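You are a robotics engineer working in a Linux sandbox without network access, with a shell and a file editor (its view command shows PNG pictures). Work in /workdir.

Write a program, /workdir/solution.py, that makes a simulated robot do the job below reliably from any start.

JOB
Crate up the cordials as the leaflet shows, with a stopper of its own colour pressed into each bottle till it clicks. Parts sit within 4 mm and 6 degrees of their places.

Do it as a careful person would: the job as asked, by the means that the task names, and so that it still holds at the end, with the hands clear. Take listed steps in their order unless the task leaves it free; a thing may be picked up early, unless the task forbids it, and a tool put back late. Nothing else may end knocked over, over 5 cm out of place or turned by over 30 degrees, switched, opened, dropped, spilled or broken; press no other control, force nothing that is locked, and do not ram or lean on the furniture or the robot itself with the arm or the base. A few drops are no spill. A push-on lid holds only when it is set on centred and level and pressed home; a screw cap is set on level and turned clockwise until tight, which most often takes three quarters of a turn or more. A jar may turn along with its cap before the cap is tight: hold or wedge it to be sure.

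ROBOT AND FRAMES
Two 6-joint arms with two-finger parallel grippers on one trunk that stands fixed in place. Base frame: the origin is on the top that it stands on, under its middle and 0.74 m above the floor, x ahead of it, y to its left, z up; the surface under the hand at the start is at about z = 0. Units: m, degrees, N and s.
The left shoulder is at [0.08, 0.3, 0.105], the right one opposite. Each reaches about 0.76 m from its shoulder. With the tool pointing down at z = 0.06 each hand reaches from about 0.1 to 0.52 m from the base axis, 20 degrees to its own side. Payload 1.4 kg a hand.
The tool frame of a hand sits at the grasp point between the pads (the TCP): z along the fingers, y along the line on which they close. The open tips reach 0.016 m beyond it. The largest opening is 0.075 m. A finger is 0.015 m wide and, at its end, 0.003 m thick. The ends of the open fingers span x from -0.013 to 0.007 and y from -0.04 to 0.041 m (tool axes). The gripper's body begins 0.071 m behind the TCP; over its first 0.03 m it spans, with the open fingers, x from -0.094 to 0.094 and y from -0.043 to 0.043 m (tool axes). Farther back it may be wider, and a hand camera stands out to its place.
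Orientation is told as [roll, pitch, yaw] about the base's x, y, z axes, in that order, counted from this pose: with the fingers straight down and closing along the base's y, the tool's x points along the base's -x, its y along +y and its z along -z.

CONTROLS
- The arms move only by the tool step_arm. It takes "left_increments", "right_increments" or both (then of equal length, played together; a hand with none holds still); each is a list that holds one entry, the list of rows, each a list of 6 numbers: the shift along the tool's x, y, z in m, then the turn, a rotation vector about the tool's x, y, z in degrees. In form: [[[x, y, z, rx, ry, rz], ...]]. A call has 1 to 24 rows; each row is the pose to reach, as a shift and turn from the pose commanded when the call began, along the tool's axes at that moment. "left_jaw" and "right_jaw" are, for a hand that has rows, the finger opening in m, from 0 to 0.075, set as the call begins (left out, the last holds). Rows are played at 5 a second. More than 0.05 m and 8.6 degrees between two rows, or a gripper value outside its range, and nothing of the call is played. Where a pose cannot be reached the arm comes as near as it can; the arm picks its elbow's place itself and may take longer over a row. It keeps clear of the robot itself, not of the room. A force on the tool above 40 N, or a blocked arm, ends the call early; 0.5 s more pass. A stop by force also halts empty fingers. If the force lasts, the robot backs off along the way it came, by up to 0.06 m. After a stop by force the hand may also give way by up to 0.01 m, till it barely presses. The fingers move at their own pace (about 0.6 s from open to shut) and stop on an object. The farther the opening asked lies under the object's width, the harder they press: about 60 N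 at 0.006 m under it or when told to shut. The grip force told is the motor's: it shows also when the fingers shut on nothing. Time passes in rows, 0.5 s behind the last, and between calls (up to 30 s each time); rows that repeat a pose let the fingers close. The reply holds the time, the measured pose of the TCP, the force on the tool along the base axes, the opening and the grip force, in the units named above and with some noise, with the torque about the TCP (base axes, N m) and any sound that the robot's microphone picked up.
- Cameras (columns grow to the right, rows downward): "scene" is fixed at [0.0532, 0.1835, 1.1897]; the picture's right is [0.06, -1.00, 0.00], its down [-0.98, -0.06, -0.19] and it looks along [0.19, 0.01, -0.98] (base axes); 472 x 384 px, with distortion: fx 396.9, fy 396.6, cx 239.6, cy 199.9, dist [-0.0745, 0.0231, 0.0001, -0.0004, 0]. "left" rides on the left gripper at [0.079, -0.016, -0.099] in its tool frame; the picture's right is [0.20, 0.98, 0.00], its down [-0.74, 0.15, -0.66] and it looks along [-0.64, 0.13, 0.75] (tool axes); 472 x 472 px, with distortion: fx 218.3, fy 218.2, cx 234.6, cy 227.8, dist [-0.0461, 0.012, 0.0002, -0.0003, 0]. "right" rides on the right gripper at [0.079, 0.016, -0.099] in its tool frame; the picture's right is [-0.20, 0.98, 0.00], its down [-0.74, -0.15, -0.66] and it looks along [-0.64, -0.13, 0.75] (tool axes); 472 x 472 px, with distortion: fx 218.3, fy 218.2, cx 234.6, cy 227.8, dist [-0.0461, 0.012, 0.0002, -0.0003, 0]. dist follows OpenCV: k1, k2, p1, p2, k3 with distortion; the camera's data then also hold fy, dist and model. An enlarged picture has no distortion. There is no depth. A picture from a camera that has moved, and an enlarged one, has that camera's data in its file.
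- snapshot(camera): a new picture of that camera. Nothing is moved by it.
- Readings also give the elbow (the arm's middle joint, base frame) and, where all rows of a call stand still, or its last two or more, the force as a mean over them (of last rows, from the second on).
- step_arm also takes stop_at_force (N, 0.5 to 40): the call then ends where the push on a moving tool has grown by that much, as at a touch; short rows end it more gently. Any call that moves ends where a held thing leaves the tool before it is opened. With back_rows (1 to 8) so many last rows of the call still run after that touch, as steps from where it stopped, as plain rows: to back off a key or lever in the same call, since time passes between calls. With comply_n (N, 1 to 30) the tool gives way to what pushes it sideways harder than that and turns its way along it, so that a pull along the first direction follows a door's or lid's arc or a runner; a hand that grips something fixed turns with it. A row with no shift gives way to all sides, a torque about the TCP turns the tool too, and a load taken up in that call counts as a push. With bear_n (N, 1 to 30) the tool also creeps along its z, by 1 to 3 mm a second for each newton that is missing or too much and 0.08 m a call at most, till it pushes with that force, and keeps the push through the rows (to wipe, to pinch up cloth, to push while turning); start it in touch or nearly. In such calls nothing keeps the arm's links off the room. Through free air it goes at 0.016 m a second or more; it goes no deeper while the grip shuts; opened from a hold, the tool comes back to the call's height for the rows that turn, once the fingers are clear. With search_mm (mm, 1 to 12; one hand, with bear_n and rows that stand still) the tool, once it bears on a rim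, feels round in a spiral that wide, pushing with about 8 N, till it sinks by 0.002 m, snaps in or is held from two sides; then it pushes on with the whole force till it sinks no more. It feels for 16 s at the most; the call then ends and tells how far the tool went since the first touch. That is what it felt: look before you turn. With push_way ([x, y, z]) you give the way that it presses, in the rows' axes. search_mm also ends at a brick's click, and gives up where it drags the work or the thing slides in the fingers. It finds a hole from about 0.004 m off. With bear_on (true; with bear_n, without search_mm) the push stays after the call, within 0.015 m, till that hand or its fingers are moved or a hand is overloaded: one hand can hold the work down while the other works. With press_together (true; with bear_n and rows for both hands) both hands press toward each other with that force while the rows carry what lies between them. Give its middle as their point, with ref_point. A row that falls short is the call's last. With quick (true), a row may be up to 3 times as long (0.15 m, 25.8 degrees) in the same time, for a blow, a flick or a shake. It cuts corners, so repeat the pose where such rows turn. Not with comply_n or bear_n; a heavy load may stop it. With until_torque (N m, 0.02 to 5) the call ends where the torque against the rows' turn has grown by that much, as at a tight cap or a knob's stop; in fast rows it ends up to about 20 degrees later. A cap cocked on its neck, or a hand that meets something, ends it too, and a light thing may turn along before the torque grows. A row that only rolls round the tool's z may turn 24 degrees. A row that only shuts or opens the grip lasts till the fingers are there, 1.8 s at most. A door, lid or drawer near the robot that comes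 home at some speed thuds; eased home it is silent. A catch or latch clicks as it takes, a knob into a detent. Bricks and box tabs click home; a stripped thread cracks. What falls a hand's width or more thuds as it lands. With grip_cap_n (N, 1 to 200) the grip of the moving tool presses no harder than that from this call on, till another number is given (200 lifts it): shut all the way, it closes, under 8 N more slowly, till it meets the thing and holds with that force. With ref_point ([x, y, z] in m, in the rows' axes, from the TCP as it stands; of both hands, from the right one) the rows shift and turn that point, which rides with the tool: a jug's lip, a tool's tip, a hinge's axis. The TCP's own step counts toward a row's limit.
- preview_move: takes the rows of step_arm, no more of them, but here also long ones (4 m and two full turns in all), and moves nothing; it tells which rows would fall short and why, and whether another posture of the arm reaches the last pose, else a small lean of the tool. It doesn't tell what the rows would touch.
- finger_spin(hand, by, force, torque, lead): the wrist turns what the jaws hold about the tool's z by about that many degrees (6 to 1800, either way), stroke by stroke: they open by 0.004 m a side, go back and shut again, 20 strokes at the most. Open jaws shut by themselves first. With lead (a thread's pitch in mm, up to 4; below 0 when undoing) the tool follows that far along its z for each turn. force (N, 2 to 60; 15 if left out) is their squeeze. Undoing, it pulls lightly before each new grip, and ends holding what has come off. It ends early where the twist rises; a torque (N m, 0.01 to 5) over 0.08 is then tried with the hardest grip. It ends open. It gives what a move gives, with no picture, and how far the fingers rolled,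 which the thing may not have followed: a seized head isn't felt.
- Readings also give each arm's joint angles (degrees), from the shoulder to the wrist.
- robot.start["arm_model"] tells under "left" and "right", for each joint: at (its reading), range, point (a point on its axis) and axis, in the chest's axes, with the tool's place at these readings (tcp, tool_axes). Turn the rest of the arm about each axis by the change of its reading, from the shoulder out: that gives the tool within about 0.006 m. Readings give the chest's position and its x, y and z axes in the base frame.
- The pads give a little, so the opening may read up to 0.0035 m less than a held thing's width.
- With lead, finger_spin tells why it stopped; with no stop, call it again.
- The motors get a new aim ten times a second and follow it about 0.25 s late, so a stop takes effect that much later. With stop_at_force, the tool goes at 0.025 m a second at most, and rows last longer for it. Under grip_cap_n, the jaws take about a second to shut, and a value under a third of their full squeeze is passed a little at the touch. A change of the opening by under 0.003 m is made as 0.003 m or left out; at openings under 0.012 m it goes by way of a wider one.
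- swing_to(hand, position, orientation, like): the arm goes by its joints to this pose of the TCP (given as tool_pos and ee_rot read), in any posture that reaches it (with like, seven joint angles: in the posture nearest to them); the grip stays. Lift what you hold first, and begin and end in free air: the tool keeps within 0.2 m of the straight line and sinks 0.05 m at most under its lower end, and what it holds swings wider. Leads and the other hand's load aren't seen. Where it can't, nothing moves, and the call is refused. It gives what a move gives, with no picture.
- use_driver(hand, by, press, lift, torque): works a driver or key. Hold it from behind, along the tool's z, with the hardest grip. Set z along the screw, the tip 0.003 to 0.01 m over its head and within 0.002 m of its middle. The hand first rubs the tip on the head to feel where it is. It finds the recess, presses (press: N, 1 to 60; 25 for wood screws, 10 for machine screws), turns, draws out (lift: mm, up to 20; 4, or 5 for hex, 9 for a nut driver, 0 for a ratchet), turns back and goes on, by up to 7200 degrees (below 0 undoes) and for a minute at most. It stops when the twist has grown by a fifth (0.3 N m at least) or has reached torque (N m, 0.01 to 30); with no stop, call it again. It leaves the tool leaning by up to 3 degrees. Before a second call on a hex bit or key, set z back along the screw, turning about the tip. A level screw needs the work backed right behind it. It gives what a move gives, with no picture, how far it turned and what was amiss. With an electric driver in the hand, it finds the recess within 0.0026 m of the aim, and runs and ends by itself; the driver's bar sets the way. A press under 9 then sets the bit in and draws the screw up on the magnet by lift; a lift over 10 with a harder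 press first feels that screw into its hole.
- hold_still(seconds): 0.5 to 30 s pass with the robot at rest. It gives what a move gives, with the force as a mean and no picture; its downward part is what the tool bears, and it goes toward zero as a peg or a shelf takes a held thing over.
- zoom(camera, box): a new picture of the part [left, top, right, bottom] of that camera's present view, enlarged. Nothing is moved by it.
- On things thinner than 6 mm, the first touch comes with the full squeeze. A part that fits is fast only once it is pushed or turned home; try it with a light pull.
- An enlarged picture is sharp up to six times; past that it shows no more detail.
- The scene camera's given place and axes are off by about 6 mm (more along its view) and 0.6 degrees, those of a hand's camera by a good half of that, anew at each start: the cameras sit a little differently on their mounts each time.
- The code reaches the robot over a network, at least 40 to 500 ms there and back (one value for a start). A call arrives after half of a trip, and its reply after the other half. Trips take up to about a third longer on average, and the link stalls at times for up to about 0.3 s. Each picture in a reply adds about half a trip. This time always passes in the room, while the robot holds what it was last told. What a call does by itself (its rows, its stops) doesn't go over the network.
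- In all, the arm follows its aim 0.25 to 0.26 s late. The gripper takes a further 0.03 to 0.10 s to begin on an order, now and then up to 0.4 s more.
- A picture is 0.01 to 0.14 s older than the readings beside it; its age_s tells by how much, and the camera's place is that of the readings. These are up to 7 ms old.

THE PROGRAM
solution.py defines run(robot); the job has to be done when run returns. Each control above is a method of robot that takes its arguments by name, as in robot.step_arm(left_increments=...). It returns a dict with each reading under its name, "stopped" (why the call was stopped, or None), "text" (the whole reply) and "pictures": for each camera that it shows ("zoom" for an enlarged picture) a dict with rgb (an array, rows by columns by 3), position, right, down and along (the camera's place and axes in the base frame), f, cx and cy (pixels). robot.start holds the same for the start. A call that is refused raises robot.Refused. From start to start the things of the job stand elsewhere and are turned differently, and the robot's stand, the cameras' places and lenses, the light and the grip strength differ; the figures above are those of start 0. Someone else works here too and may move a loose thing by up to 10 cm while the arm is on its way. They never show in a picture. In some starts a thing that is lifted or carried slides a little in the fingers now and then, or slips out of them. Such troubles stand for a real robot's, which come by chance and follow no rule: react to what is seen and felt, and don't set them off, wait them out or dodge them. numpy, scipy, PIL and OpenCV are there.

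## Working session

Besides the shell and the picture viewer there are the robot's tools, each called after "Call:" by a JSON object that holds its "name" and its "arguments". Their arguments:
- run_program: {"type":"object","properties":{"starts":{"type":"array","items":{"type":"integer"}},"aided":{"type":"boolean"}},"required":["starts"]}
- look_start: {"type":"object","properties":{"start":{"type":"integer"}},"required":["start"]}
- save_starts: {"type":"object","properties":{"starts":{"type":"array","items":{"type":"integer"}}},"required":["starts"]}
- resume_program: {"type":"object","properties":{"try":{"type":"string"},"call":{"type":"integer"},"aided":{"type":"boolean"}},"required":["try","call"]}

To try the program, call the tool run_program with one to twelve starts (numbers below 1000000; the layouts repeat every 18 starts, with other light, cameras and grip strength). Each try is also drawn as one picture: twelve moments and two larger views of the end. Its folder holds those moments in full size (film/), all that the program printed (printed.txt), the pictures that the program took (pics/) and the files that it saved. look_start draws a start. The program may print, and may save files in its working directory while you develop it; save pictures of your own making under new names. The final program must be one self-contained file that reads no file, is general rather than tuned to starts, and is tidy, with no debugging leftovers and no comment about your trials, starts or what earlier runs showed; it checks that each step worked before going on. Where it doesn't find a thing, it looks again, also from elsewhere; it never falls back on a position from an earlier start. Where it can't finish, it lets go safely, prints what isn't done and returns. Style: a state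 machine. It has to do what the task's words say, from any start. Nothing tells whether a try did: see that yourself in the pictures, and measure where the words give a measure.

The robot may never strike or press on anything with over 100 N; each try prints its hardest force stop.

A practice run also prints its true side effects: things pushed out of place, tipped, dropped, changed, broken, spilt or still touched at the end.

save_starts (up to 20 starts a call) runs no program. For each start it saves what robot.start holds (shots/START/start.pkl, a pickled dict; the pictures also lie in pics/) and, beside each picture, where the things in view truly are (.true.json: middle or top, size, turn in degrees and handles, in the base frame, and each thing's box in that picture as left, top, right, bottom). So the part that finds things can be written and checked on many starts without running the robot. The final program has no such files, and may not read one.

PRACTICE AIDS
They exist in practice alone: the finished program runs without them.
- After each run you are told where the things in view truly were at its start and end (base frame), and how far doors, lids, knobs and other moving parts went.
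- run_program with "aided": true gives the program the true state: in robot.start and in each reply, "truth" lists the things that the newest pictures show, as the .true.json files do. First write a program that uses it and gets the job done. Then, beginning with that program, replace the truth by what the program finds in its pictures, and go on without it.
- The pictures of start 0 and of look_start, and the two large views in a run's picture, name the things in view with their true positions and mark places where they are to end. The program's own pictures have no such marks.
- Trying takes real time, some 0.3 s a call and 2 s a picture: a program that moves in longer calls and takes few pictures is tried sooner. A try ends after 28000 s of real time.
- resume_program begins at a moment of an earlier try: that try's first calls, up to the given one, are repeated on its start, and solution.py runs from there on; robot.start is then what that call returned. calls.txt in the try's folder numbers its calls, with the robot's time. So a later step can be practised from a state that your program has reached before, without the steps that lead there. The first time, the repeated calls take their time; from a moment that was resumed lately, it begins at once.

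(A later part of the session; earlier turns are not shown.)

```bash
cd /workdir && for r in 259 260 269; do echo == $r; n=$(grep -n "does not sit" runs/042_start$r/log.txt | head -1 | cut -d: -f1); sed -n $((n-19)),$((n))p runs/042_start$r/log.txt | cut -c1-170; done
```

```text
== 259
 295  590s     glide l miss [1.4 1.6 0.1] h 64.1 push 0.0 F [ 3.  1. -1.] jaw 26.8 tilt 0.3
 296  592s     glide l miss [0.2 1.3 0. ] h 59.0 push 0.0 F [ 2.  2. -1.] jaw 26.8 tilt 0.2
 297  595s     glide l miss [0.3 0.6 1. ] h 36.0 push 0.0 F [ 3.  0. -2.] jaw 26.8 tilt 0.3
 298  599s     glide l miss [-0.2  0.6 -0. ] h 11.0 push 0.0 F [ 1.  1. -2.] jaw 26.8 tilt 0.2
 298  599s STAND
 299  600s     glide l miss [1.1 0.7 1.8] h 11.8 push 0.0 F [-4.  0. -5.] jaw 26.8 tilt 0.4
 302  600s   fit left bottle n67 s0.69 err[-0.2 -2.  -1.3] tilt 0.6/1 | crate n24 s0.47 err[-2.1 -1.5 -0.3] tilt 0.1/0 miss [-0.8  0.9 12.5]
 302  600s   fit right bottle n35 s0.44 err[-0.2 -1.9 -1.2] tilt 0.9/1 | crate n136 s0.61 err[-1.4 -2.1 -0.3] tilt 0.1/0 miss [-1.8  1.9 12.6]
 302  600s   fit scene bottle n21 s0.45 err[-0.1 -1.9 -1.1] tilt 0.7/1 | crate n131 s0.79 err[-1.2 -1.9 -0.3] tilt 0.1/0 miss [-1.7  1.6 12.6]
 303  604s     glide l miss [ 0.4  0.6 -1.4] h 4.6 push 0.0 F [ 1.  0. -2.] jaw 26.8 tilt 0.3
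 304  606s     glide l miss [-0.7  0.3 -1.4] h 4.6 push 0.0 F [ 1. -1. -5.] jaw 26.8 tilt 0.2
 305  607s     glide l miss [0.3 0.6 0. ] h 6.0 push 0.0 F [-2. -2. -8.] jaw 26.8 tilt 0.1
 306  609s     glide l miss [0.9 0.7 0.6] h 0.6 push 0.0 F [-2. -1. -3.] jaw 26.8 tilt 0.3
 307  611s RELEASE
 308  613s     glide l miss [1.5 0.2 0.3] h 12.0 push 3.7 F [-0. -0.  0.] jaw 55.7 tilt 0.4
 310  618s     glide l miss [0.1 1.7 0.2]  push 0.0 F [ 1. -1. -1.] jaw 55.7 tilt 0.3
 310  618s VERIFY
 312  618s   fit left bottle n58 s0.57 err[ 0.7 -2.1 -0.3] tilt 2.3/0
 312  618s   fit right bottle n45 s0.41 err[ 0.1 -2.2 -0.7] tilt 1.9/0
 312  618s TROUBLE the apple bottle does not sit right
== 260
 341  604s     glide r miss [ 0.9 -0.3  1.1] h 12.1 push 0.0 F [ 3.  3. -1.] jaw 26.6 tilt 0.3
 341  604s STAND
 342  606s     glide r miss [ 0.6 -0.4 -0.3] h 9.7 push 0.0 F [ 3.  3. -2.] jaw 26.6 tilt 0.3
 345  606s   fit right bottle n76 s0.62 err[ 0.2 -0.2 -1.3] tilt 1.5/1 | crate n40 s0.89 err[ 0.4 -1.1 -0.3] tilt 0.0/0 miss [-0.5 -0.6  8.5]
 345  606s   fit left bottle n65 s0.33 err[ 0.4 -0.2 -0.7] tilt 0.9/1 | crate n133 s0.49 err[ 0.7 -0.6 -0.3] tilt 0.0/0 miss [ 0.1 -0.6  9. ]
 345  606s   fit scene bottle n35 s0.58 err[ 0.3 -0.4 -0.8] tilt 0.8/1 | crate n164 s0.84 err[ 0.7 -0.8 -0.3] tilt 0.0/0 miss [ 0.1 -0.3  9. ]
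 346  609s     glide r miss [ 0.8 -1.1 -0.7] h 5.3 push 0.0 F [ 3.  4. -1.] jaw 26.6 tilt 0.4
 347  610s     glide r miss [ 0.7 -0.3 -1.1] h 4.9 push 0.0 F [4. 3. 0.] jaw 26.6 tilt 0.2
 348  611s     glide r miss [-1.7 -1.5 -1.5] h 4.5 push 0.0 F [-3. -2. -7.] jaw 26.6 tilt 0.3
 349  612s     glide r miss [1.5 0.7 2.6] h 8.6 push 0.0 F [-0. -2. -5.] jaw 26.6 tilt 0.2
 350  614s     glide r miss [-0.2 -1.6 -1. ] h 5.0 push 0.0 F [ 3.  1. -2.] jaw 26.6 tilt 0.2
 351  616s     glide r miss [-0.2  0.4  1.4] h 1.4 push 0.0 F [ 3.  2. -2.] jaw 26.6 tilt 0.1
 352  618s RELEASE
 353  619s     glide r miss [0.1 2.  1. ] h 13.1 push 3.7 F [-1. -1.  1.] jaw 56.5 tilt 0.4
 355  624s     glide r miss [-0.4  0.6  0.7]  push 0.0 F [-3. -2. -3.] jaw 56.5 tilt 0.1
 355  624s VERIFY
 358  624s   fit right bottle n104 s0.57 err[ 0.3  0.5 -2. ] tilt 2.0/0
 358  624s   fit left bottle n81 s0.32 err[ 0.8 -0.1 -1.7] tilt 1.7/0
 358  624s   fit scene bottle n39 s0.56 err[ 0.9 -0.4 -1.8] tilt 1.6/0
 358  624s TROUBLE the apple bottle does not sit right
== 269
 388  863s     glide r miss [-0.1  0.6  0.9] h 59.9 push 0.0 F [ 2.  1. -4.] jaw 27.0 tilt 0.2
 389  868s     glide r miss [-0.8  0.5  0.2] h 35.2 push 0.0 F [ 4.  2. -2.] jaw 27.0 tilt 0.3
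 390  872s     glide r miss [-0.8  0.5 -0.8] h 10.2 push 0.0 F [6. 3. 0.] jaw 27.0 tilt 0.2
 390  872s STAND
 391  873s     glide r miss [0.9 1.1 0.6] h 10.6 push 0.0 F [-2. -2. -5.] jaw 27.0 tilt 0.3
 394  873s   fit right bottle n93 s0.64 err[ 0.3 -0.8 -0.2] tilt 0.3/0 | crate n73 s0.79 err[-1.  -1.  -0.1] tilt 0.1/0 miss [ 0.4  1.6 11.5]
 394  873s   fit left bottle n57 s0.68 err[ 0.5 -0.6 -0.2] tilt 0.4/0 | crate n152 s0.71 err[-0.6 -0.5 -0.1] tilt 0.1/0 miss [ 0.2  1.4 11.5]
 394  873s   fit scene bottle n43 s0.64 err[ 0.2 -0.5 -0.1] tilt 0.4/0 | crate n139 s0.60 err[-0.8 -0.5 -0.1] tilt 0.1/0 miss [ 0.1  1.6 11.6]
 395  878s     glide r miss [-0.9  1.  -1.5] h 4.5 push 0.0 F [ 5.  1. -1.] jaw 27.0 tilt 0.5
 396  879s     glide r miss [-0.8 -0.1 -0.3] h 5.7 push 0.0 F [-0. -1. -6.] jaw 27.0 tilt 0.2
 397  881s     glide r miss [-0.4 -0.7 -0.2] h 5.8 push 0.0 F [-2. -1. -5.] jaw 27.0 tilt 0.1
 398  884s     glide r miss [ 1.7 -0.8  0.4] h 0.4 push 0.0 F [ 2. -0. -3.] jaw 27.0 tilt 0.2
 399  886s RELEASE
 400  888s     glide r miss [2.7 1.4 3.6] h 9.7 push 3.7 F [ 0. -1.  1.] jaw 55.9 tilt 0.6
 402  893s     glide r miss [-0.1  0.3  2.4]  push 0.0 F [-5. -2. -4.] jaw 55.9 tilt 0.5
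 402  893s VERIFY
 405  893s   fit right bottle n105 s0.52 err[ 0.2  0.  -1.1] tilt 1.4/0
 405  893s   fit left bottle n64 s0.59 err[ 0.2 -0.2 -1. ] tilt 1.3/0
 405  893s   fit scene bottle n66 s0.64 err[ 0.1 -0.4 -0.8] tilt 1.0/0
 405  893s TROUBLE the plum bottle does not sit right
```

```bash
cd /workdir && ./py tmp/t99.py "(36,37,38,39,40,41)"; ls runs | cut -c1-3 | uniq -c | tail -12 | tr '\n' ' '
```

```text
270 before [1.57 2.66 3.48 3.84 4.37] end [1.56 2.72 3.4  3.95 4.49] change [1.   1.   1.41 1.41 2.   3.61]
n>3.5 8 7 n>4 2 3 runs 45
041_start251 (0, 1) [-3.37 -1.05] [-4.18 -1.63]
041_start249 (0, 1) [-1.63  2.03] [-4.03 -0.66]
037_start201 (0, -1) [-1.95 -0.59] [-3.95 -0.66]
039_start239 (0, -1) [ 3.93 -0.07] [ 3.93 -0.07]
038_start220 (0, -1) [3.5  0.85] [ 3.86 -0.08]
041_start253 (0, 1) [ 3.26 -1.91] [ 3.26 -1.91]
038_start215 (0, -1) [2.66 2.71] [3.26 1.91]
038_start221 (-1, -1) [3.44 0.55] [3.44 0.55]
038_start207 (0, -1) [2.63 2.17] [2.63 2.17]
037_start208 (0, -1) [ 4.19 -1.23] [ 3.22 -1.01]
changes
041_start249 (0, 1) [-1.63  2.03] [-4.03 -0.66]
041_start244 (0, 1) [0.9  1.08] [-1.5  -0.42]
037_start213 (0, -1) [1.05 1.08] [ 0.78 -0.9 ]
037_start201 (0, -1) [-1.95 -0.59] [-3.95 -0.66]
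041_start240 (-1, 1) [-0.48  0.54] [-1.47  1.56]
039_start236 (1, 1) [-0.4   1.72] [0.44 0.57]
short yaw [34 35 14  6  1] shift [1.84 1.52]
     12 029      12 032       1 033       1 034       1 035       1 036      11 037      12 038      12 039       1 040      12 041      12 042 
```

```bash
cd /workdir && grep -n "TRUTH NEW\|APPROACH\|TROUBLE" runs/041_start249/log.txt | cut -c1-150 | tail -9; cat src/belief.py | sed -n 75,150p
```

```text
572: 488  877s APPROACH plum bottle [ 520.2 -147.7   82.5] right lean 36 [  0.   0. 153.] price 0.9 to [ 337.9 -123.4    7.6]
624: 533  950s APPROACH plum stopper [444.9  75.3  14.6] left lean 36 [ 0.  0. 27.] price 1.1 to [379.1   3.6 158.1]
672: 575 1024s APPROACH apple stopper [440.1 124.5  14.7] left lean 36 [ 0.  0. 27.] price 0.7 to [389.2 -55.  158.2]
676: 579 1034s TRUTH NEW leaflet [610. 173. 133.] -93.0 0
693: 592 1060s TRUTH NEW stopper block [ 195. -100.    9.] -90.0 0
722: 616 1105s APPROACH rhubarb stopper [243.8 -74.1  14.8] right lean 36 [ 0.  0. 27.] price 1.0 to [ 394.4 -116.9  158.3]
771: 658 1188s APPROACH rhubarb stopper [102.   54.7  14.7] left lean 28 [ 0.   0.  26.4] price 0.5 to [321.9  -6.8 157.9]
819: 697 1264s APPROACH apple stopper [ 260.8 -302.3   14.6] right lean 28 [ 0.   0.  26.4] price 0.5 to [329.2 -63.7 157.9]
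868: 738 1337s APPROACH plum stopper [ 535.  -244.2   14.6] right lean 28 [ 0.   0.  26.4] price 0.5 to [ 338.8 -123.8  158.1]
    def __init__(self, belief, kind, shape, flavour=None):
        self.kind, self.shape, self.flavour = kind, shape, flavour
        self.name = f"{flavour} {kind}" if flavour else kind
        self.place, self.bearer = Estimate(belief, np.eye(4), 0), None
        self.found, self.seated, self.failed_ways = False, False, []

    @property
    def known(self):
        return self.found and (self.bearer is None or self.bearer.known)

    @property
    def held(self):
        return isinstance(self.bearer, Arm)

    @property
    def root(self):
        return self.bearer.root if isinstance(self.bearer, Thing) else self

    def rides_on(self, other):
        return self is other or isinstance(self.bearer, Thing) and self.bearer.rides_on(other)

    def frame(self):
        return self.place.mounted(*self.bearer.frame()) if self.bearer else self.place.mounted()

    @property
    def pose(self):
        return self.bearer.pose @ self.place.value if self.bearer else self.place.value

    @property
    def middle(self):
        return apply(self.pose, UP * self.shape.height / 2)

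    def gap(self, balls):
        return (self.shape.distance(apply(inv(self.pose), balls[:, :3])) - balls[:, 3]).min()

    def put(self, T, sigmas, bearer=None, about=None):
        """Takes a new pose; the sigmas are counted in the frame `about`, else level, where the thing rests."""
        about = pose(apply(T, UP * self.shape.height / 2 * (T[2, 2] < 0.9))) if about is None else about
        self.place.reset(inv(bearer.pose) @ T if bearer else T, sigmas, inv(T) @ about)
        self.bearer, self.found = bearer, True

    def seat(self, height):
        """From now on the thing is taken to stand upright at this height on what bears it. A stopper has no play."""
        x, y, _ = apply(self.place.value, UP * self.shape.height / 2) * (self.kind != "stopper")
        self.put(self.bearer.pose @ flat_pose(x, y, yaw_of(self.place.value), height), 0, self.bearer)
        self.seated = True
        self.loosen(0.7)

    def loosen(self, scale):
        """Allows for a shift that was not seen: a slide in the fingers, play in its place, a push over the table."""
        frame = self.pose
        if self.held:
            frame, sigmas = self.bearer.pose, spread([0.004, 0.0003, 0.004], np.radians([0.7, 6, 0.7]))
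        elif self.seated and self.kind == "stopper":
            sigmas = spread([0, 0, 0.0007], 0)
        elif self.seated:
            sigmas = spread([0.0015, 0.0015, 0], np.radians([0, 0, 1]))
        elif self.bearer:
            sigmas = spread([0.0015, 0.0015, 0.003], np.radians([2, 2, 1]))
        elif frame[2, 2] > 0.9:
            sigmas = spread([0.008, 0.008, 0], np.radians([0, 0, 4]))
        else:
            frame, sigmas = pose(self.middle), spread([0.008, 0.008, 0.0005], np.radians([3, 3, 15]))
        self.place.loosen(sigmas * scale, inv(self.pose) @ frame)


class Arm:
    """Where an arm truly is, given what its motors read.

    The errors are the place of its foot, the zeros of its joints, their flex under load and their play, a small
    wobble that changes with the posture, and the mount of its camera. Straight ahead of the foot they about cancel
    for the place of the fingertips.
    """
    FLEX = np.radians([0, 0.03, 0.19, 0.25, 0.9, 0])
    PLAY = np.radians([0.13, 0.02, 0.01, 0.02, 0.05, 0.08])
    WOBBLE = spread(0.0004, 0.08 * DEG)
```

```bash
cd /workdir && sed -n 694,721p runs/041_start249/log.txt | cut -c1-170;  sed -n 838,867p runs/041_start249/log.txt | cut -c1-170 | grep -v "fit "
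```

```text
 592 1060s   fit scene 0.29 0.68 0.52 0.30 0.43 0.32 0.43 0.74 0.53 0.47 0.76
 595 1060s   fit left stopper n58 s0.63 err[-0.5  0.1 -0.2] tilt 1.9/2 | bottle n83 s0.52 err[-0.8 -0.2 -0.8] tilt 0.2/0 miss [ 2.9 -3.1 34.1]
 595 1060s   fit right stopper n37 s0.58 err[-0.8  0.4 -0.1] tilt 1.4/2 | bottle n55 s0.56 err[-0.6 -0.5 -0.8] tilt 0.2/0 miss [ 2.3 -2.4 34.3]
 595 1060s   fit scene stopper n25 s0.52 err[-1.  -0.7 -0.1] tilt 1.5/2 | bottle n41 s0.63 err[-0.7 -1.6 -0.8] tilt 0.2/0 miss [ 2.3 -2.5 34.3]
 596 1066s     glide l miss [-0.   0.2 -1. ] h 20.0 push 0.0 F [ 1. -2. -0.] jaw 28.3 tilt 0.2
 599 1066s   fit left stopper n62 s0.55 err[-2.  -0.9 -0.1] tilt 1.0/3 | bottle n70 s0.54 err[-0.5 -1.8 -0.8] tilt 0.2/0 miss [-1.   1.6 19.3]
 599 1066s   fit right stopper n39 s0.56 err[-1.8 -1.3 -0.4] tilt 0.1/3 | bottle n55 s0.53 err[-0.7 -1.8 -0.8] tilt 0.2/0 miss [-0.8  1.5 19. ]
 599 1066s   fit scene stopper n25 s0.52 err[-2.  -1.1 -0.4] tilt 0.2/3 | bottle n29 s0.58 err[-0.9 -1.7 -0.8] tilt 0.2/0 miss [-0.8  1.5 18.9]
 600 1070s     glide l miss [-0.8  0.8 -0. ] h 21.0 push 0.0 F [-4.  4. -3.] jaw 28.3 tilt 0.3
 601 1071s     glide l miss [ 0.2 -0.5 -1.9] h 19.1 push 0.0 F [ 2. -2.  1.] jaw 28.3 tilt 0.2
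 602 1072s     glide l miss [ 0.   0.4 -0.6] h 20.4 push 0.0 F [ 0.  0. -1.] jaw 28.3 tilt 0.2
 602 1072s LOWER
 603 1075s     glide l miss [ 0.2  0.8 -0.7] h 14.7 push 0.0 F [ 4. -4.  2.] jaw 28.3 tilt 0.1
 604 1077s     glide l miss [ 0.9 -0.1  1.1] h 11.5 push 0.0 F [ 3. -2.  2.] jaw 28.3 tilt 0.2
 605 1079s     glide l miss [ 0.9 -0.2  1.8] h 7.2 push 0.0 F [ 3. -4.  2.] jaw 28.3 tilt 0.2
 606 1081s     glide l miss [ 0.7 -0.7  2.7] h 3.0 push 0.0 F [ 4. -3.  3.] jaw 28.3 tilt 0.3
 607 1083s     glide l miss [ 1.2 -1.3  7.2] h 2.6 push 0.0 F [ 3. -3.  4.] jaw 28.3 tilt 1.3
 608 1085s     glide l miss [ 0.8 -1.   2.3] h 2.8 push 5.0 F [-1.  2.  5.] jaw 28.3 tilt 0.5
 608 1085s PRESS
 610 1096s TEXT heard: snap
 610 1096s RELEASE
 611 1098s     glide l miss [-1.   0.8  0.8] h 2.1 push 0.1 F [ 4. -3.  1.] jaw 28.3 tilt 0.5
 613 1105s     glide l miss [0.7 1.1 1.7]  push 0.0 F [-4.  3. -4.] jaw 52.3 tilt 0.3
 613 1105s VERIFY
 616 1105s   fit left stopper n53 s0.66 err[-0.1 -1.3 -1.6] tilt 0.9/0
 616 1105s   fit right stopper n39 s0.65 err[-0.5 -1.2 -1.1] tilt 0.8/0
 616 1105s   fit scene stopper n20 s0.42 err[-0.8 -1.5 -1. ] tilt 0.7/0
 616 1105s CHOOSE
 713 1299s ALIGN
 718 1304s     glide r miss [-1.   0.5 -0. ] h 21.0 push 0.0 F [2. 2. 3.] jaw 28.3 tilt 0.3
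 719 1306s     glide r miss [-0.7  0.2 -0.9] h 20.1 push 0.0 F [2. 3. 2.] jaw 28.3 tilt 0.4
 720 1307s     glide r miss [-0.8  0.6  0.3] h 21.3 push 0.0 F [3. 3. 3.] jaw 28.3 tilt 0.3
 724 1311s     glide r miss [-1.   0.6 -0.5] h 20.5 push 0.0 F [-1. -1. -0.] jaw 28.3 tilt 0.3
 725 1312s     glide r miss [ 0.6  0.1 -0.6] h 20.4 push 0.0 F [-4. -2. -3.] jaw 28.3 tilt 0.1
 725 1312s LOWER
 726 1314s     glide r miss [ 0.2 -0.3  0.5] h 16.0 push 0.0 F [4. 1. 2.] jaw 28.3 tilt 0.1
 727 1316s     glide r miss [0.4 0.2 0.1] h 10.5 push 0.0 F [3. 1. 2.] jaw 28.3 tilt 0.1
 728 1319s     glide r miss [-0.1  0.1  0.5] h 3.5 push 0.0 F [4. 2. 2.] jaw 28.3 tilt 0.1
 729 1321s     glide r miss [0.1 0.3 3.7] h 1.7 push 0.0 F [2. 1. 3.] jaw 28.3 tilt 0.2
 730 1323s     glide r miss [0.5 0.6 8.7] h 1.7 push 0.0 F [3. 0. 5.] jaw 28.3 tilt 1.1
 731 1324s     glide r miss [0.5 0.3 2.6] h 2.3 push 5.0 F [-3. -1.  3.] jaw 28.3 tilt 0.2
 731 1324s PRESS
 732 1330s TEXT heard: snap
 732 1330s RELEASE
 733 1332s     glide r miss [-0.2 -0.3  0.1] h 1.3 push 0.1 F [-2. -1. -3.] jaw 28.3 tilt 0.1
 735 1337s     glide r miss [0.6 0.6 0.9]  push 0.0 F [-3. -2. -2.] jaw 52.4 tilt 0.4
 735 1337s VERIFY
 738 1337s CHOOSE
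```

```bash
cd /workdir && cat src/survey.py
```

```text
from rig import *

# ---------------------------------------------------------------- finding things in a view

TABLE = np.array([[0.0, 0.8], [-0.72, 0.72]])
TABLE_POINTS = corners(np.arange(0.06, 0.77, 0.03), np.arange(-0.66, 0.67, 0.03), [0.0])


def stitched(tiles):
    """One view from enlarged parts of the same camera's picture."""
    focal = tiles[0].focal[0]
    low = np.min([-tile.centre * focal / tile.focal for tile in tiles], 0)
    high = np.max([(tile.size - 1 - tile.centre) * focal / tile.focal for tile in tiles], 0)
    width, height = (high - low).astype(int)
    rgb = np.zeros((height, width, 3), np.uint8)
    for tile in tiles:
        scale = focal / tile.focal[0]
        shift = np.c_[scale * np.eye(2), -tile.centre * scale - low]
        cv2.warpAffine(tile.rgb, shift, (width, height), rgb, cv2.INTER_LINEAR, cv2.BORDER_TRANSPARENT)
    return View({"rgb": rgb, "f": focal, "cx": -low[0], "cy": -low[1]}, tiles[0].camera)


class Cover:
    """The pixels of a view that show neither the robot nor a thing that was struck out."""

    def __init__(self, view, balls):
        self.view, self.open = view, view.rgb.any(2).astype(np.uint8)
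        Y = apply(self.back, balls[:, :3])
        for uv, y, radius in zip(view.project(Y), Y, balls[:, 3]):
            if y[2] > max(radius, 0.4 * norm(y)):
                size = view.focal[0] * (radius + 0.004) * norm(y) / y[2] ** 2
                cv2.circle(self.open, (int(uv[0]), int(uv[1])), int(size), 0, -1)

    @property
    def back(self):
        """From the base frame to the camera's, as that is believed to stand by now."""
        return inv(self.view.camera()[0])

    def strike(self, thing, grown=0.004):
        for solid in thing.shape.solids:
            Y = apply(self.back @ thing.pose, solid.corners + grown * unit(solid.corners - solid.corners.mean(0)))
            Y = Y[Y[:, 2] > 0.02]
            if len(Y) > 2:
                uv = np.clip(self.view.project(Y), -5000, 5000).astype(np.int32)
                cv2.fillConvexPoly(self.open, cv2.convexHull(uv), 0)

    def at(self, image, uv):
        u, v = np.moveaxis(np.clip(uv + 0.5, 0, self.view.size - 1).astype(int), -1, 0)
        return image[v, u]

    def sample(self, image, uv):
        """Values of an image at the pixels uv; zero where these are covered or outside."""
        return self.at(image, uv) * self.at(self.open, uv) * self.view.shows(uv)


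class Paints(Cover):
    """Finds bottles and stoppers by their colours, which are told against that of the table's wood."""

    def __init__(self, view, rig):
        super().__init__(view, rig.balls())
        log = cv2.GaussianBlur(np.log(view.rgb.astype(np.float32) + 10), (0, 0), 0.8)
        Y = apply(self.back, TABLE_POINTS)
        uv = view.project(Y[Y[:, 2] > 0.05])
        uv = uv[self.sample(self.open, uv) > 0].astype(int)
        wood = np.r_[rig.woods.get(view.camera, np.zeros((0, 3))), log[uv[:, 1], uv[:, 0]]][:6000]
        rig.woods[view.camera] = wood
        red, green, blue = np.moveaxis(log - np.float32(np.median(wood if len(wood) else log[0], 0)), -1, 0)
        yellow = (green - blue) - 1.3 * (red - green)
        reddish = np.minimum(-yellow - 0.42, red - green) + 0.35 * np.maximum(red, 0)
        dark, purple = -0.53 - red + 0.7 * (blue - green), blue - 1.7 * red - 0.6
        white = np.minimum(np.minimum(blue - red - 0.22, red + 0.7), 0.35 - np.abs(yellow))
        tests = {"apple bottle": [yellow - 0.3], "apple stopper": [yellow - 0.3],
                 "plum bottle": [reddish, dark], "plum stopper": [reddish, dark, purple + 0.1],
                 "rhubarb bottle": [reddish, 0.12 - dark], "white": [white],
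                 "rhubarb stopper": [reddish, np.maximum(0.12 - dark, 0), 0.1 - purple]}
        self.maps = {name: np.clip(np.maximum(np.min(values, 0), np.minimum(white, 0)) / 0.1, -1, 1)
                     for name, values in tests.items()}

    def judge(self, thing, poses):
        """For each pose: the area of the thing's paint that the view bears out, and the area that should show."""
        patches, M = thing.shape.patches, self.back @ poses
        Y = apply(M, patches[:, :3])
        normals = patches[:, 3:6] @ np.swapaxes(M[:, :3, :3], 1, 2)
        areas = np.maximum(-(normals * unit(Y)).sum(-1), 0) * (Y[..., 2] > 0.03) + 1e-12
        uv, colour, whole = self.view.project(Y), self.maps[thing.name], areas.sum(1)
        values = np.where(patches[:, 6] > 0, self.sample(self.maps["white"], uv), self.sample(colour, uv))
        middle = np.einsum("np,npi->ni", areas, uv) / whole[:, None]
        scatter = np.einsum("np,npi,npj->nij", areas / whole[:, None], uv - middle[:, None], uv - middle[:, None])
        ring = circle(3.2, 0, np.arange(12) * np.pi / 6)[:, :2]
        halo = middle[:, None] + ring @ np.swapaxes(np.linalg.cholesky(scatter + 0.1 * np.eye(2)), 1, 2)
        spill = np.maximum(2 * self.sample(colour, halo), self.sample(self.maps["white"], halo) / 2).clip(0).mean(1)
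        return (areas * values).sum(1) - spill * whole, whole

    def agreement(self, thing, things, balls):
        """The share of a thing's paint that is in sight, and how far that part matches, from -1 to 1."""
        patches, eye = thing.shape.patches, inv(self.back)[:3, 3]
        X = apply(thing.pose, patches[:, :3])
        normals = patches[:, 3:6] @ thing.pose[:3, :3].T
        areas = np.maximum((normals * unit(eye - X)).sum(1), 0)
        uv = self.view.project(apply(self.back, X))
        others = [other for other in things if other is not thing]
        seen = areas * ~hidden(eye, X, others, balls) * self.view.clear(apply(self.back, X))
        values = np.where(patches[:, 6] > 0, *(self.at(self.maps[paint], uv) for paint in ("white", thing.name)))
        lit = seen * (0.4 + np.maximum(normals[:, 2], 0))
        return seen.sum() / areas.sum(), lit @ values / (lit.sum() + 1e-12)

    def search(self, thing, rest, rng):
        """The best pose for a thing that rests in this way, with the two areas for it."""
        v, u = np.nonzero((self.maps[thing.name] > 0.5) & (self.open > 0))
        count, lying = 900, rest[2, 2] ** 2 < 0.99
        if len(u) < 12:
            return None
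        pick, eye = rng.integers(len(u), size=count), inv(self.back)[:3, 3]
        rays, yaws = self.view.rays(np.c_[u[pick], v[pick]]), rng.uniform(-np.pi, np.pi, count) * lying
        points = apply(rest, rng.choice(thing.shape.patches[thing.shape.patches[:, 6] == 0, :3], count))
        points = (turn(2, yaws)[:, :3, :3] @ points[..., None])[..., 0]
        places = eye + rays * ((points[:, 2] - eye[2]) / np.minimum(rays[:, 2], -1e-3))[:, None] - points
        tries = np.c_[places[:, :2], yaws]
        for size in thing.shape.radius * np.array([0.3, 0.15, 0.08, 0.04, 0]):
            tries = tries[((tries[:, :2] > TABLE[:, 0]) & (tries[:, :2] < TABLE[:, 1])).all(1)]
            if not len(tries):
                return None
            shown, whole = self.judge(thing, flat_pose(*tries.T) @ rest)
            order = np.argsort(-shown)[:25]
            best, areas = tries[order], (shown[order[0]], whole[order[0]])
            noise = rng.normal(size=(200, 3)) * size * [1, 1, 2 * lying / thing.shape.radius]
            tries = np.r_[best, best[(len(best) * rng.random(200) ** 2).astype(int)] + noise]
        return (flat_pose(*best[0]) @ rest, *areas)


class Marks:
    """Finds a wooden thing or the leaflet by its level edges, on a map of the table for each height."""
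    CELL, BINS, BORDER = 0.003, 24, 0.276

    def __init__(self, paints):
        self.paints, self.view, self.levels, self.channels = paints, paints.view, {}, {}
        self.axes = [np.arange(low - self.BORDER + 1.75 * self.CELL, high + self.BORDER + 0.01, 4 * self.CELL)
                     for low, high in TABLE]

    def pixels(self, z):
        """Where each place of a map of half cells lies in the view, and whether it can be seen."""
        Y = apply(self.paints.back, np.stack(np.broadcast_arrays(self.axes[0][:, None], self.axes[1], z), -1))
        uv = np.where(Y[..., 2:] > 0.05, self.view.project(Y), -1e4).astype(np.float32)
        uv = cv2.resize(uv, None, fx=8, fy=8)
        return uv, cv2.erode(cv2.remap(self.paints.open, uv, None, cv2.INTER_NEAREST), np.ones((5, 5)))

    def level(self, z, change):
        if (z, change) not in self.levels:
            uv, seen = self.pixels(z)
            image = cv2.remap(self.view.log @ np.float32(change), uv, None, cv2.INTER_LINEAR)
            image = cv2.GaussianBlur(image, (0, 0), 0.7) - cv2.GaussianBlur(image, (0, 0), 3)
            self.levels[z, change] = (*np.gradient(image), seen)
        return self.levels[z, change]

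    def spots(self, z):
        """How well each place shows paper or, at the table's height, bare wood."""
        if z not in self.channels:
            uv, seen = self.pixels(z)
            white = cv2.blur(cv2.remap(self.paints.maps["white"], uv, None, cv2.INTER_NEAREST), (13, 13))
            merit = np.clip(white + 0.7 if z else 0.3 - white, 0, 1)
            self.channels[z] = np.where(seen, merit, np.float32(0.3))[::2, ::2].copy()
        return self.channels[z]

    def channel(self, z, change, way):
        """How well each place shows an edge that faces this way."""
        if not any(change):
            return np.maximum(*(self.channel(z, tuple(LIGHTER), (way + k) % self.BINS) for k in (0, self.BINS // 2)))
        if (z, change, way) not in self.channels:
            (gx, gy, seen), angle = self.level(z, change), 2 * np.pi * way / self.BINS
            c, s = np.float32([np.cos(angle), np.sin(angle)])
            slope = np.maximum(gx * c + gy * s - 1.5 * np.abs(gy * c - gx * s), 0)
            merit = np.where(seen, cv2.dilate(slope / (slope + 0.03), np.ones((3, 3))), np.float32(0.2))
            self.channels[z, change, way] = merit[::2, ::2].copy()
        return self.channels[z, change, way]

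    def search(self, marks, most_yaw, count=4):
        """The best few poses for a set of edge samples."""
        found, pad = [], round(self.BORDER / self.CELL)
        rows, columns = ((TABLE[:, 1] - TABLE[:, 0]) / self.CELL).astype(int) - 1
        step = 0.006 / norm(marks[:, :2]).max()
        for yaw in np.arange(-most_yaw, most_yaw, step):
            T, total = turn(2, yaw), np.zeros((rows, columns), np.float32)
            cells = np.round(apply(T, marks[:, :3])[:, :2] / self.CELL).astype(int) + pad
            across = apply(T, np.where(marks[:, 9:].any(1)[:, None], marks[:, 6:9], np.cross(UP, marks[:, 3:6])))
            ways = np.round(np.arctan2(across[:, 1], across[:, 0]) * self.BINS / 2 / np.pi).astype(int) % self.BINS
            for (i, j), way, mark in zip(cells, ways, marks):
                z = round(mark[2], 3)
                merit = self.channel(z, tuple(mark[9:]), way) if mark[3:6].any() else self.spots(z)
                total += merit[i:i + rows, j:j + columns]
            cell = np.unravel_index(total.argmax(), total.shape)
            found.append((total[cell] / len(marks), flat_pose(*(TABLE[:, 0] + self.CELL * np.array(cell)), yaw)))
        best = []
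        for merit, T in sorted(found, key=lambda entry: -entry[0]):
            if merit > 0.6 and all(np.abs(T - other).max() > 0.2 or norm((T - other)[:3, 3]) > 0.02 for other in best):
                best.append(T)
        return best[:count]


class Survey:
    """The things of the job, and the search for those whose places are not known."""

    def __init__(self, rig):
        self.rig, belief = rig, rig.belief
        self.furniture = [Thing(belief, shape.__name__.lower(), shape()) for shape in (Leaflet, Crate, Rack, Block)]
        self.leaflet, self.crate, self.rack, self.block = self.furniture
        self.dividers = [Thing(belief, "long divider", Divider(0.171, (-Crate.row, Crate.row), True))]
        self.dividers += [Thing(belief, "short divider", Divider(0.112, (0,), False)) for _ in range(2)]
        for divider, y in zip(self.dividers, (Rack.pitch, 0, -Rack.pitch)):
            divider.put(pose((0, y, Rack.floor)), spread([0.002, 0.0005, 0.0002], np.radians([1, 0.1, 0.3])), self.rack)
        self.bottles = [Thing(belief, "bottle", Bottle(flavour), flavour) for flavour in HUES for _ in range(2)]
        self.stoppers = [Thing(belief, "stopper", Stopper(flavour), flavour) for flavour in HUES for _ in range(2)]
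        rig.things = self.furniture + self.dividers + self.bottles + self.stoppers
        self.chances = np.exp(-norm(TABLE_POINTS - [0.35, 0, 0]) ** 4 / 0.6 ** 4)
        self.unproven, self.refuted, self.losses = set(), [], []
        self.least_trust, self.rack_lead = 0.65, 0.0

    def loose(self):
        """The things that the job still needs and that stand on the table by themselves."""
        racked = any(divider.bearer is self.rack for divider in self.dividers)
        things = [self.crate] + [self.rack] * racked + self.bottles + self.stoppers
        return [thing for thing in things if thing.bearer is None]

    def missing(self):
        return [thing for thing in self.loose() if not thing.found]

    def sought(self):
        """What is missing, and the furniture that is only to be kept clear of and has not been seen."""
        return self.missing() + [thing for thing in (self.leaflet, self.block) if not thing.found]

    def lower_the_bar(self):
        """From now on weaker guesses count, and those that were refuted count again."""
        self.refuted, self.least_trust = [], 0.5

    def lose(self, thing):
        """Gives up the belief in a thing's pose. It is likeliest to be found near where it was."""
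        self.chances += np.exp(-norm(TABLE_POINTS - thing.middle * [1, 1, 0]) ** 2 / 0.15 ** 2) + 0.05
        self.refuted += [(thing.name, thing.middle)] * (thing in self.unproven)
        self.losses.append((thing.name, thing.middle))
        self.unproven.discard(thing)
        thing.put(thing.pose, 0)
        thing.found = False

    def often_lost(self, thing):
        """Whether a thing was more than once lost from where it is, only to be found there again."""
        return sum(name == thing.name and norm(place - thing.middle) < 0.025 for name, place in self.losses) > 1

    def family(self, thing):
        """A thing and all that rides on it."""
        return [other for other in self.rig.things if other.found and other.rides_on(thing)]

    def whole_scene(self):
        """The scene camera's view of the table, put together from enlarged parts."""
        lens = self.rig.lenses["scene"]
        middles = [lens.size * (u, v) for u in (0.2, 0.5, 0.8) for v in (0.2, 0.5, 0.8)]
        uv = lens.pixels(TABLE_POINTS)
        return stitched([self.rig.picture("scene", middle, 0.2 * lens.size[0]) for middle in middles
                         if (np.abs(uv - middle) < 0.17 * lens.size).all(1).any()])

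    @staticmethod
    def suppose(thing, T, scale):
        """Takes a thing to be at a pose, with so much of the usual doubt."""
        thing.put(T, spread([0, 0, 0.0001], np.radians([0.05, 0.05, 0])), thing.bearer)
        thing.loosen(scale)

    @staticmethod
    def tie_to_camera(thing, view):
        """A thing that is known from one view alone is off along with its camera, the more so the flatter the ray."""
        (C, jacobian), about = view.camera(), pose(thing.middle)
        ray, follow = thing.middle - C[:3, 3], np.diag([1, 1, 1, 0, 0, 1.0])
        follow[:3, :3] -= np.outer(ray, UP) / ray[2]
        thing.place.tie(adjoint(inv(thing.pose) @ about) @ follow @ adjoint(inv(about)) @ jacobian)
        along = inv(thing.pose) @ about @ turn(2, np.arctan2(ray[1], ray[0]))
        thing.place.loosen(spread([0.002 * norm(ray[:2]) / ray[2], 0, 0], 0), along)

    def trial(self, thing, T, scale, views):
        """Fits a guess to some views and takes it back. Returns the trust in each sample, and the fitted pose."""
        saved, found = self.rig.belief.save(), thing.found
        self.suppose(thing, T, scale)
        if not found:
            self.tie_to_camera(thing, views[0])
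        parts = [part for part in self.family(thing) if part is not self.rack or not found]
        trust = [outline.trust for view in views for outline in self.rig.fit(view, parts).values()]
        T, thing.found = thing.pose, found
        self.rig.belief.restore(saved)
        return np.concatenate(trust + [[0]]), T

    @staticmethod
    def likenesses(thing):
        """Other poses in which a thing on the table would look much the same from afar."""
        shape, T = thing.shape, thing.pose
        if thing.kind == "rack":
            return [T @ turn(2, np.pi)]
        if thing.bearer or thing.kind != "stopper" and T[2, 2] > 0.9:
            return []
        if thing.kind == "bottle":
            return [pose(apply(T, UP * 0.0695)) @ turn(2, np.pi) @ pose(-apply(T, UP * 0.0695)) @ T]
        head, yaws = UP * 0.022, np.arctan2(T[1, 2], T[0, 2]) + np.arange(12) * np.pi / 6
        poses = [turn(2, yaw) @ rest for rest in shape.rests for yaw in (yaws if abs(rest[2, 2]) < 0.9 else [0])]
        return [pose((apply(T, head) - apply(M, head)) * [1, 1, 0]) @ M for M in poses]

    def nearby(self, thing, paints):
        """For each way of resting, the pose that fits the paint of a view best, if it is near the thing's own."""
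        found = filter(None, [paints.search(thing, rest, self.rig.rng) for rest in thing.shape.rests])
        return [T for T, _, _ in found if norm(apply(T, UP * thing.shape.height / 2) - thing.middle) < 0.028]

    @staticmethod
    def slides(thing):
        """Poses of a held thing after it has slid down between the pads."""
        across = thing.bearer.pose[:3, 1]
        aside = np.cross(across, UP)
        return [pose(np.cross(across, aside) * down + aside * side) @ thing.pose
                for down in (0.009, 0.018, 0.027) for side in (-0.01, 0, 0.01)]

    @staticmethod
    def slants(thing):
        """Poses of a divider that has come down aslant, with its lowest corner as low as its foot was."""
        about, outside = pose(UP * thing.shape.height / 2), thing.shape.solids[0].corners
        tips = [about @ turn(0, roll * DEG) @ turn(1, pitch * DEG) @ inv(about)
                for roll in (-20, 0, 20) for pitch in (-28, -14, 0, 14, 28)]
        return [thing.pose @ lifted(T, -apply(T, outside)[:, 2].min()) for T in tips]

    @staticmethod
    def depths(thing):
        """Poses of a held thing that look much the same to the camera of the hand that holds it."""
        ray = unit(thing.middle - thing.bearer.camera()[0][:3, 3])
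        return [pose(ray * depth) @ thing.pose for depth in np.linspace(-0.0125, 0.0125, 10)]

    def accept(self, thing, T, view):
        """Takes a guess from a view, till other views bear it out or gainsay it. A large thing corrects the camera."""
        self.suppose(thing, T, thing.shape.guess_doubt)
        self.tie_to_camera(thing, view)
        if thing in self.furniture:
            self.rig.fit(view, self.family(thing))
        self.unproven.add(thing)

    def weigh_rack(self, view):
        """Adds a view's say on which way round the rack stands, and turns it round when the other way has the lead."""
        rack = self.rack
        (trust, _), (other, T) = (self.trial(rack, T, 0.3, [view]) for T in [rack.pose] + self.likenesses(rack))
        self.rack_lead += (trust - 0.45).sum() - (other - 0.45).sum()
        if self.rack_lead < 0:
            self.rack_lead *= -1
            self.accept(rack, T, view)

    def prove(self, things, view):
        """Takes note that a view from a hand bears these things out."""
        if self.rack in self.unproven.intersection(things):
            self.weigh_rack(view)
        self.unproven -= {thing for thing in things if thing is not self.rack or self.rack_lead > 40}

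    def vacant(self, thing, T):
        """Whether nothing known stands where the thing's middle would be, and it was not lost from just there."""
        middle = apply(T, UP * thing.shape.height / 2)[None]
        if any(name == thing.name and norm(place - middle[0]) < 0.012 for name, place in self.refuted):
            return False
        return all(other.shape.distance(apply(inv(other.pose), middle))[0] > 0 and norm(other.middle - middle[0]) > 0.02
                   for other in self.rig.known() if other is not thing)

    def find_furniture(self, thing, paints):
        edges = thing.shape.marks(0.02)
        for divider in self.dividers:
            if divider.bearer is thing:
                M = divider.place.value
                edges += [np.c_[apply(M, e[:, :3]), e[:, 3:6] @ M[:3, :3].T, e[:, 6:9] @ M[:3, :3].T, e[:, 9:]]
                          for e in divider.shape.marks(0.015)[::2]]
        edges = np.concatenate(edges)
        edges[:, 2] = np.round(edges[:, 2] / 0.002) * 0.002
        guesses = [T for T in Marks(paints).search(edges, thing.shape.most_yaw) if self.vacant(thing, T)]
        trials = [(self.trial(thing, T, thing.shape.guess_doubt, [paints.view])[0], T) for T in guesses]
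        trials = [(trust.sum(), T) for trust, T in trials if trust.sum() > 25 and trust.mean() > self.least_trust]
        if trials:
            self.accept(thing, max(trials, key=lambda trial: trial[0])[1], paints.view)
            if thing is self.rack:
                self.rack_lead = 0.0
                self.weigh_rack(paints.view)

    def guesses(self, thing, paints):
        """Poses in which the thing may rest, each with how much its paint and its edges speak for it."""
        for T, shown, whole in filter(None, [paints.search(thing, rest, self.rig.rng) for rest in thing.shape.rests]):
            if shown > 0.25 * whole and self.vacant(thing, T):
                fallen, (trust, T) = T[2, 2] < 0.9, self.trial(thing, T, thing.shape.guess_doubt, [paints.view])
                likeness = np.clip(shown / whole + 3 * trust.mean() - 1.3 - 0.3 * fallen, 0, 0.5)
                yield shown * (1 - 0.15 * fallen) * likeness, T

    def find_painted(self, things, paints):
        """Finds missing bottles or stoppers, the most telling first."""
        best = {}
        while True:
            wanted = {thing.flavour: thing for thing in things if not thing.found}
            for flavour in sorted(wanted.keys() - best.keys()):
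                guesses = self.guesses(wanted[flavour], paints)
                best[flavour] = max(guesses, key=lambda guess: guess[0], default=(0, None))
            flavour = max(wanted, key=lambda name: best[name][0], default=None)
            if flavour is None or not best[flavour][0]:
                return
            thing, T = wanted[flavour], best.pop(flavour)[1]
            if self.vacant(thing, T):
                self.accept(thing, T, paints.view)
                paints.strike(thing)

    def search(self, paints):
        """Looks for all that is missing in a view."""
        for thing in self.furniture:
            if thing in self.sought():
                self.find_furniture(thing, paints)
        for thing in self.rig.known():
            if thing.flavour or thing is self.leaflet:
                paints.strike(thing)
        for things in (self.bottles, self.stoppers):
            self.find_painted(things, paints)
        Y = apply(paints.back, TABLE_POINTS)
        seen = (Y[:, 2] > 0.05) & (paints.sample(paints.open, paints.view.project(Y)) > 0)
        self.chances[seen] *= 0.4
```

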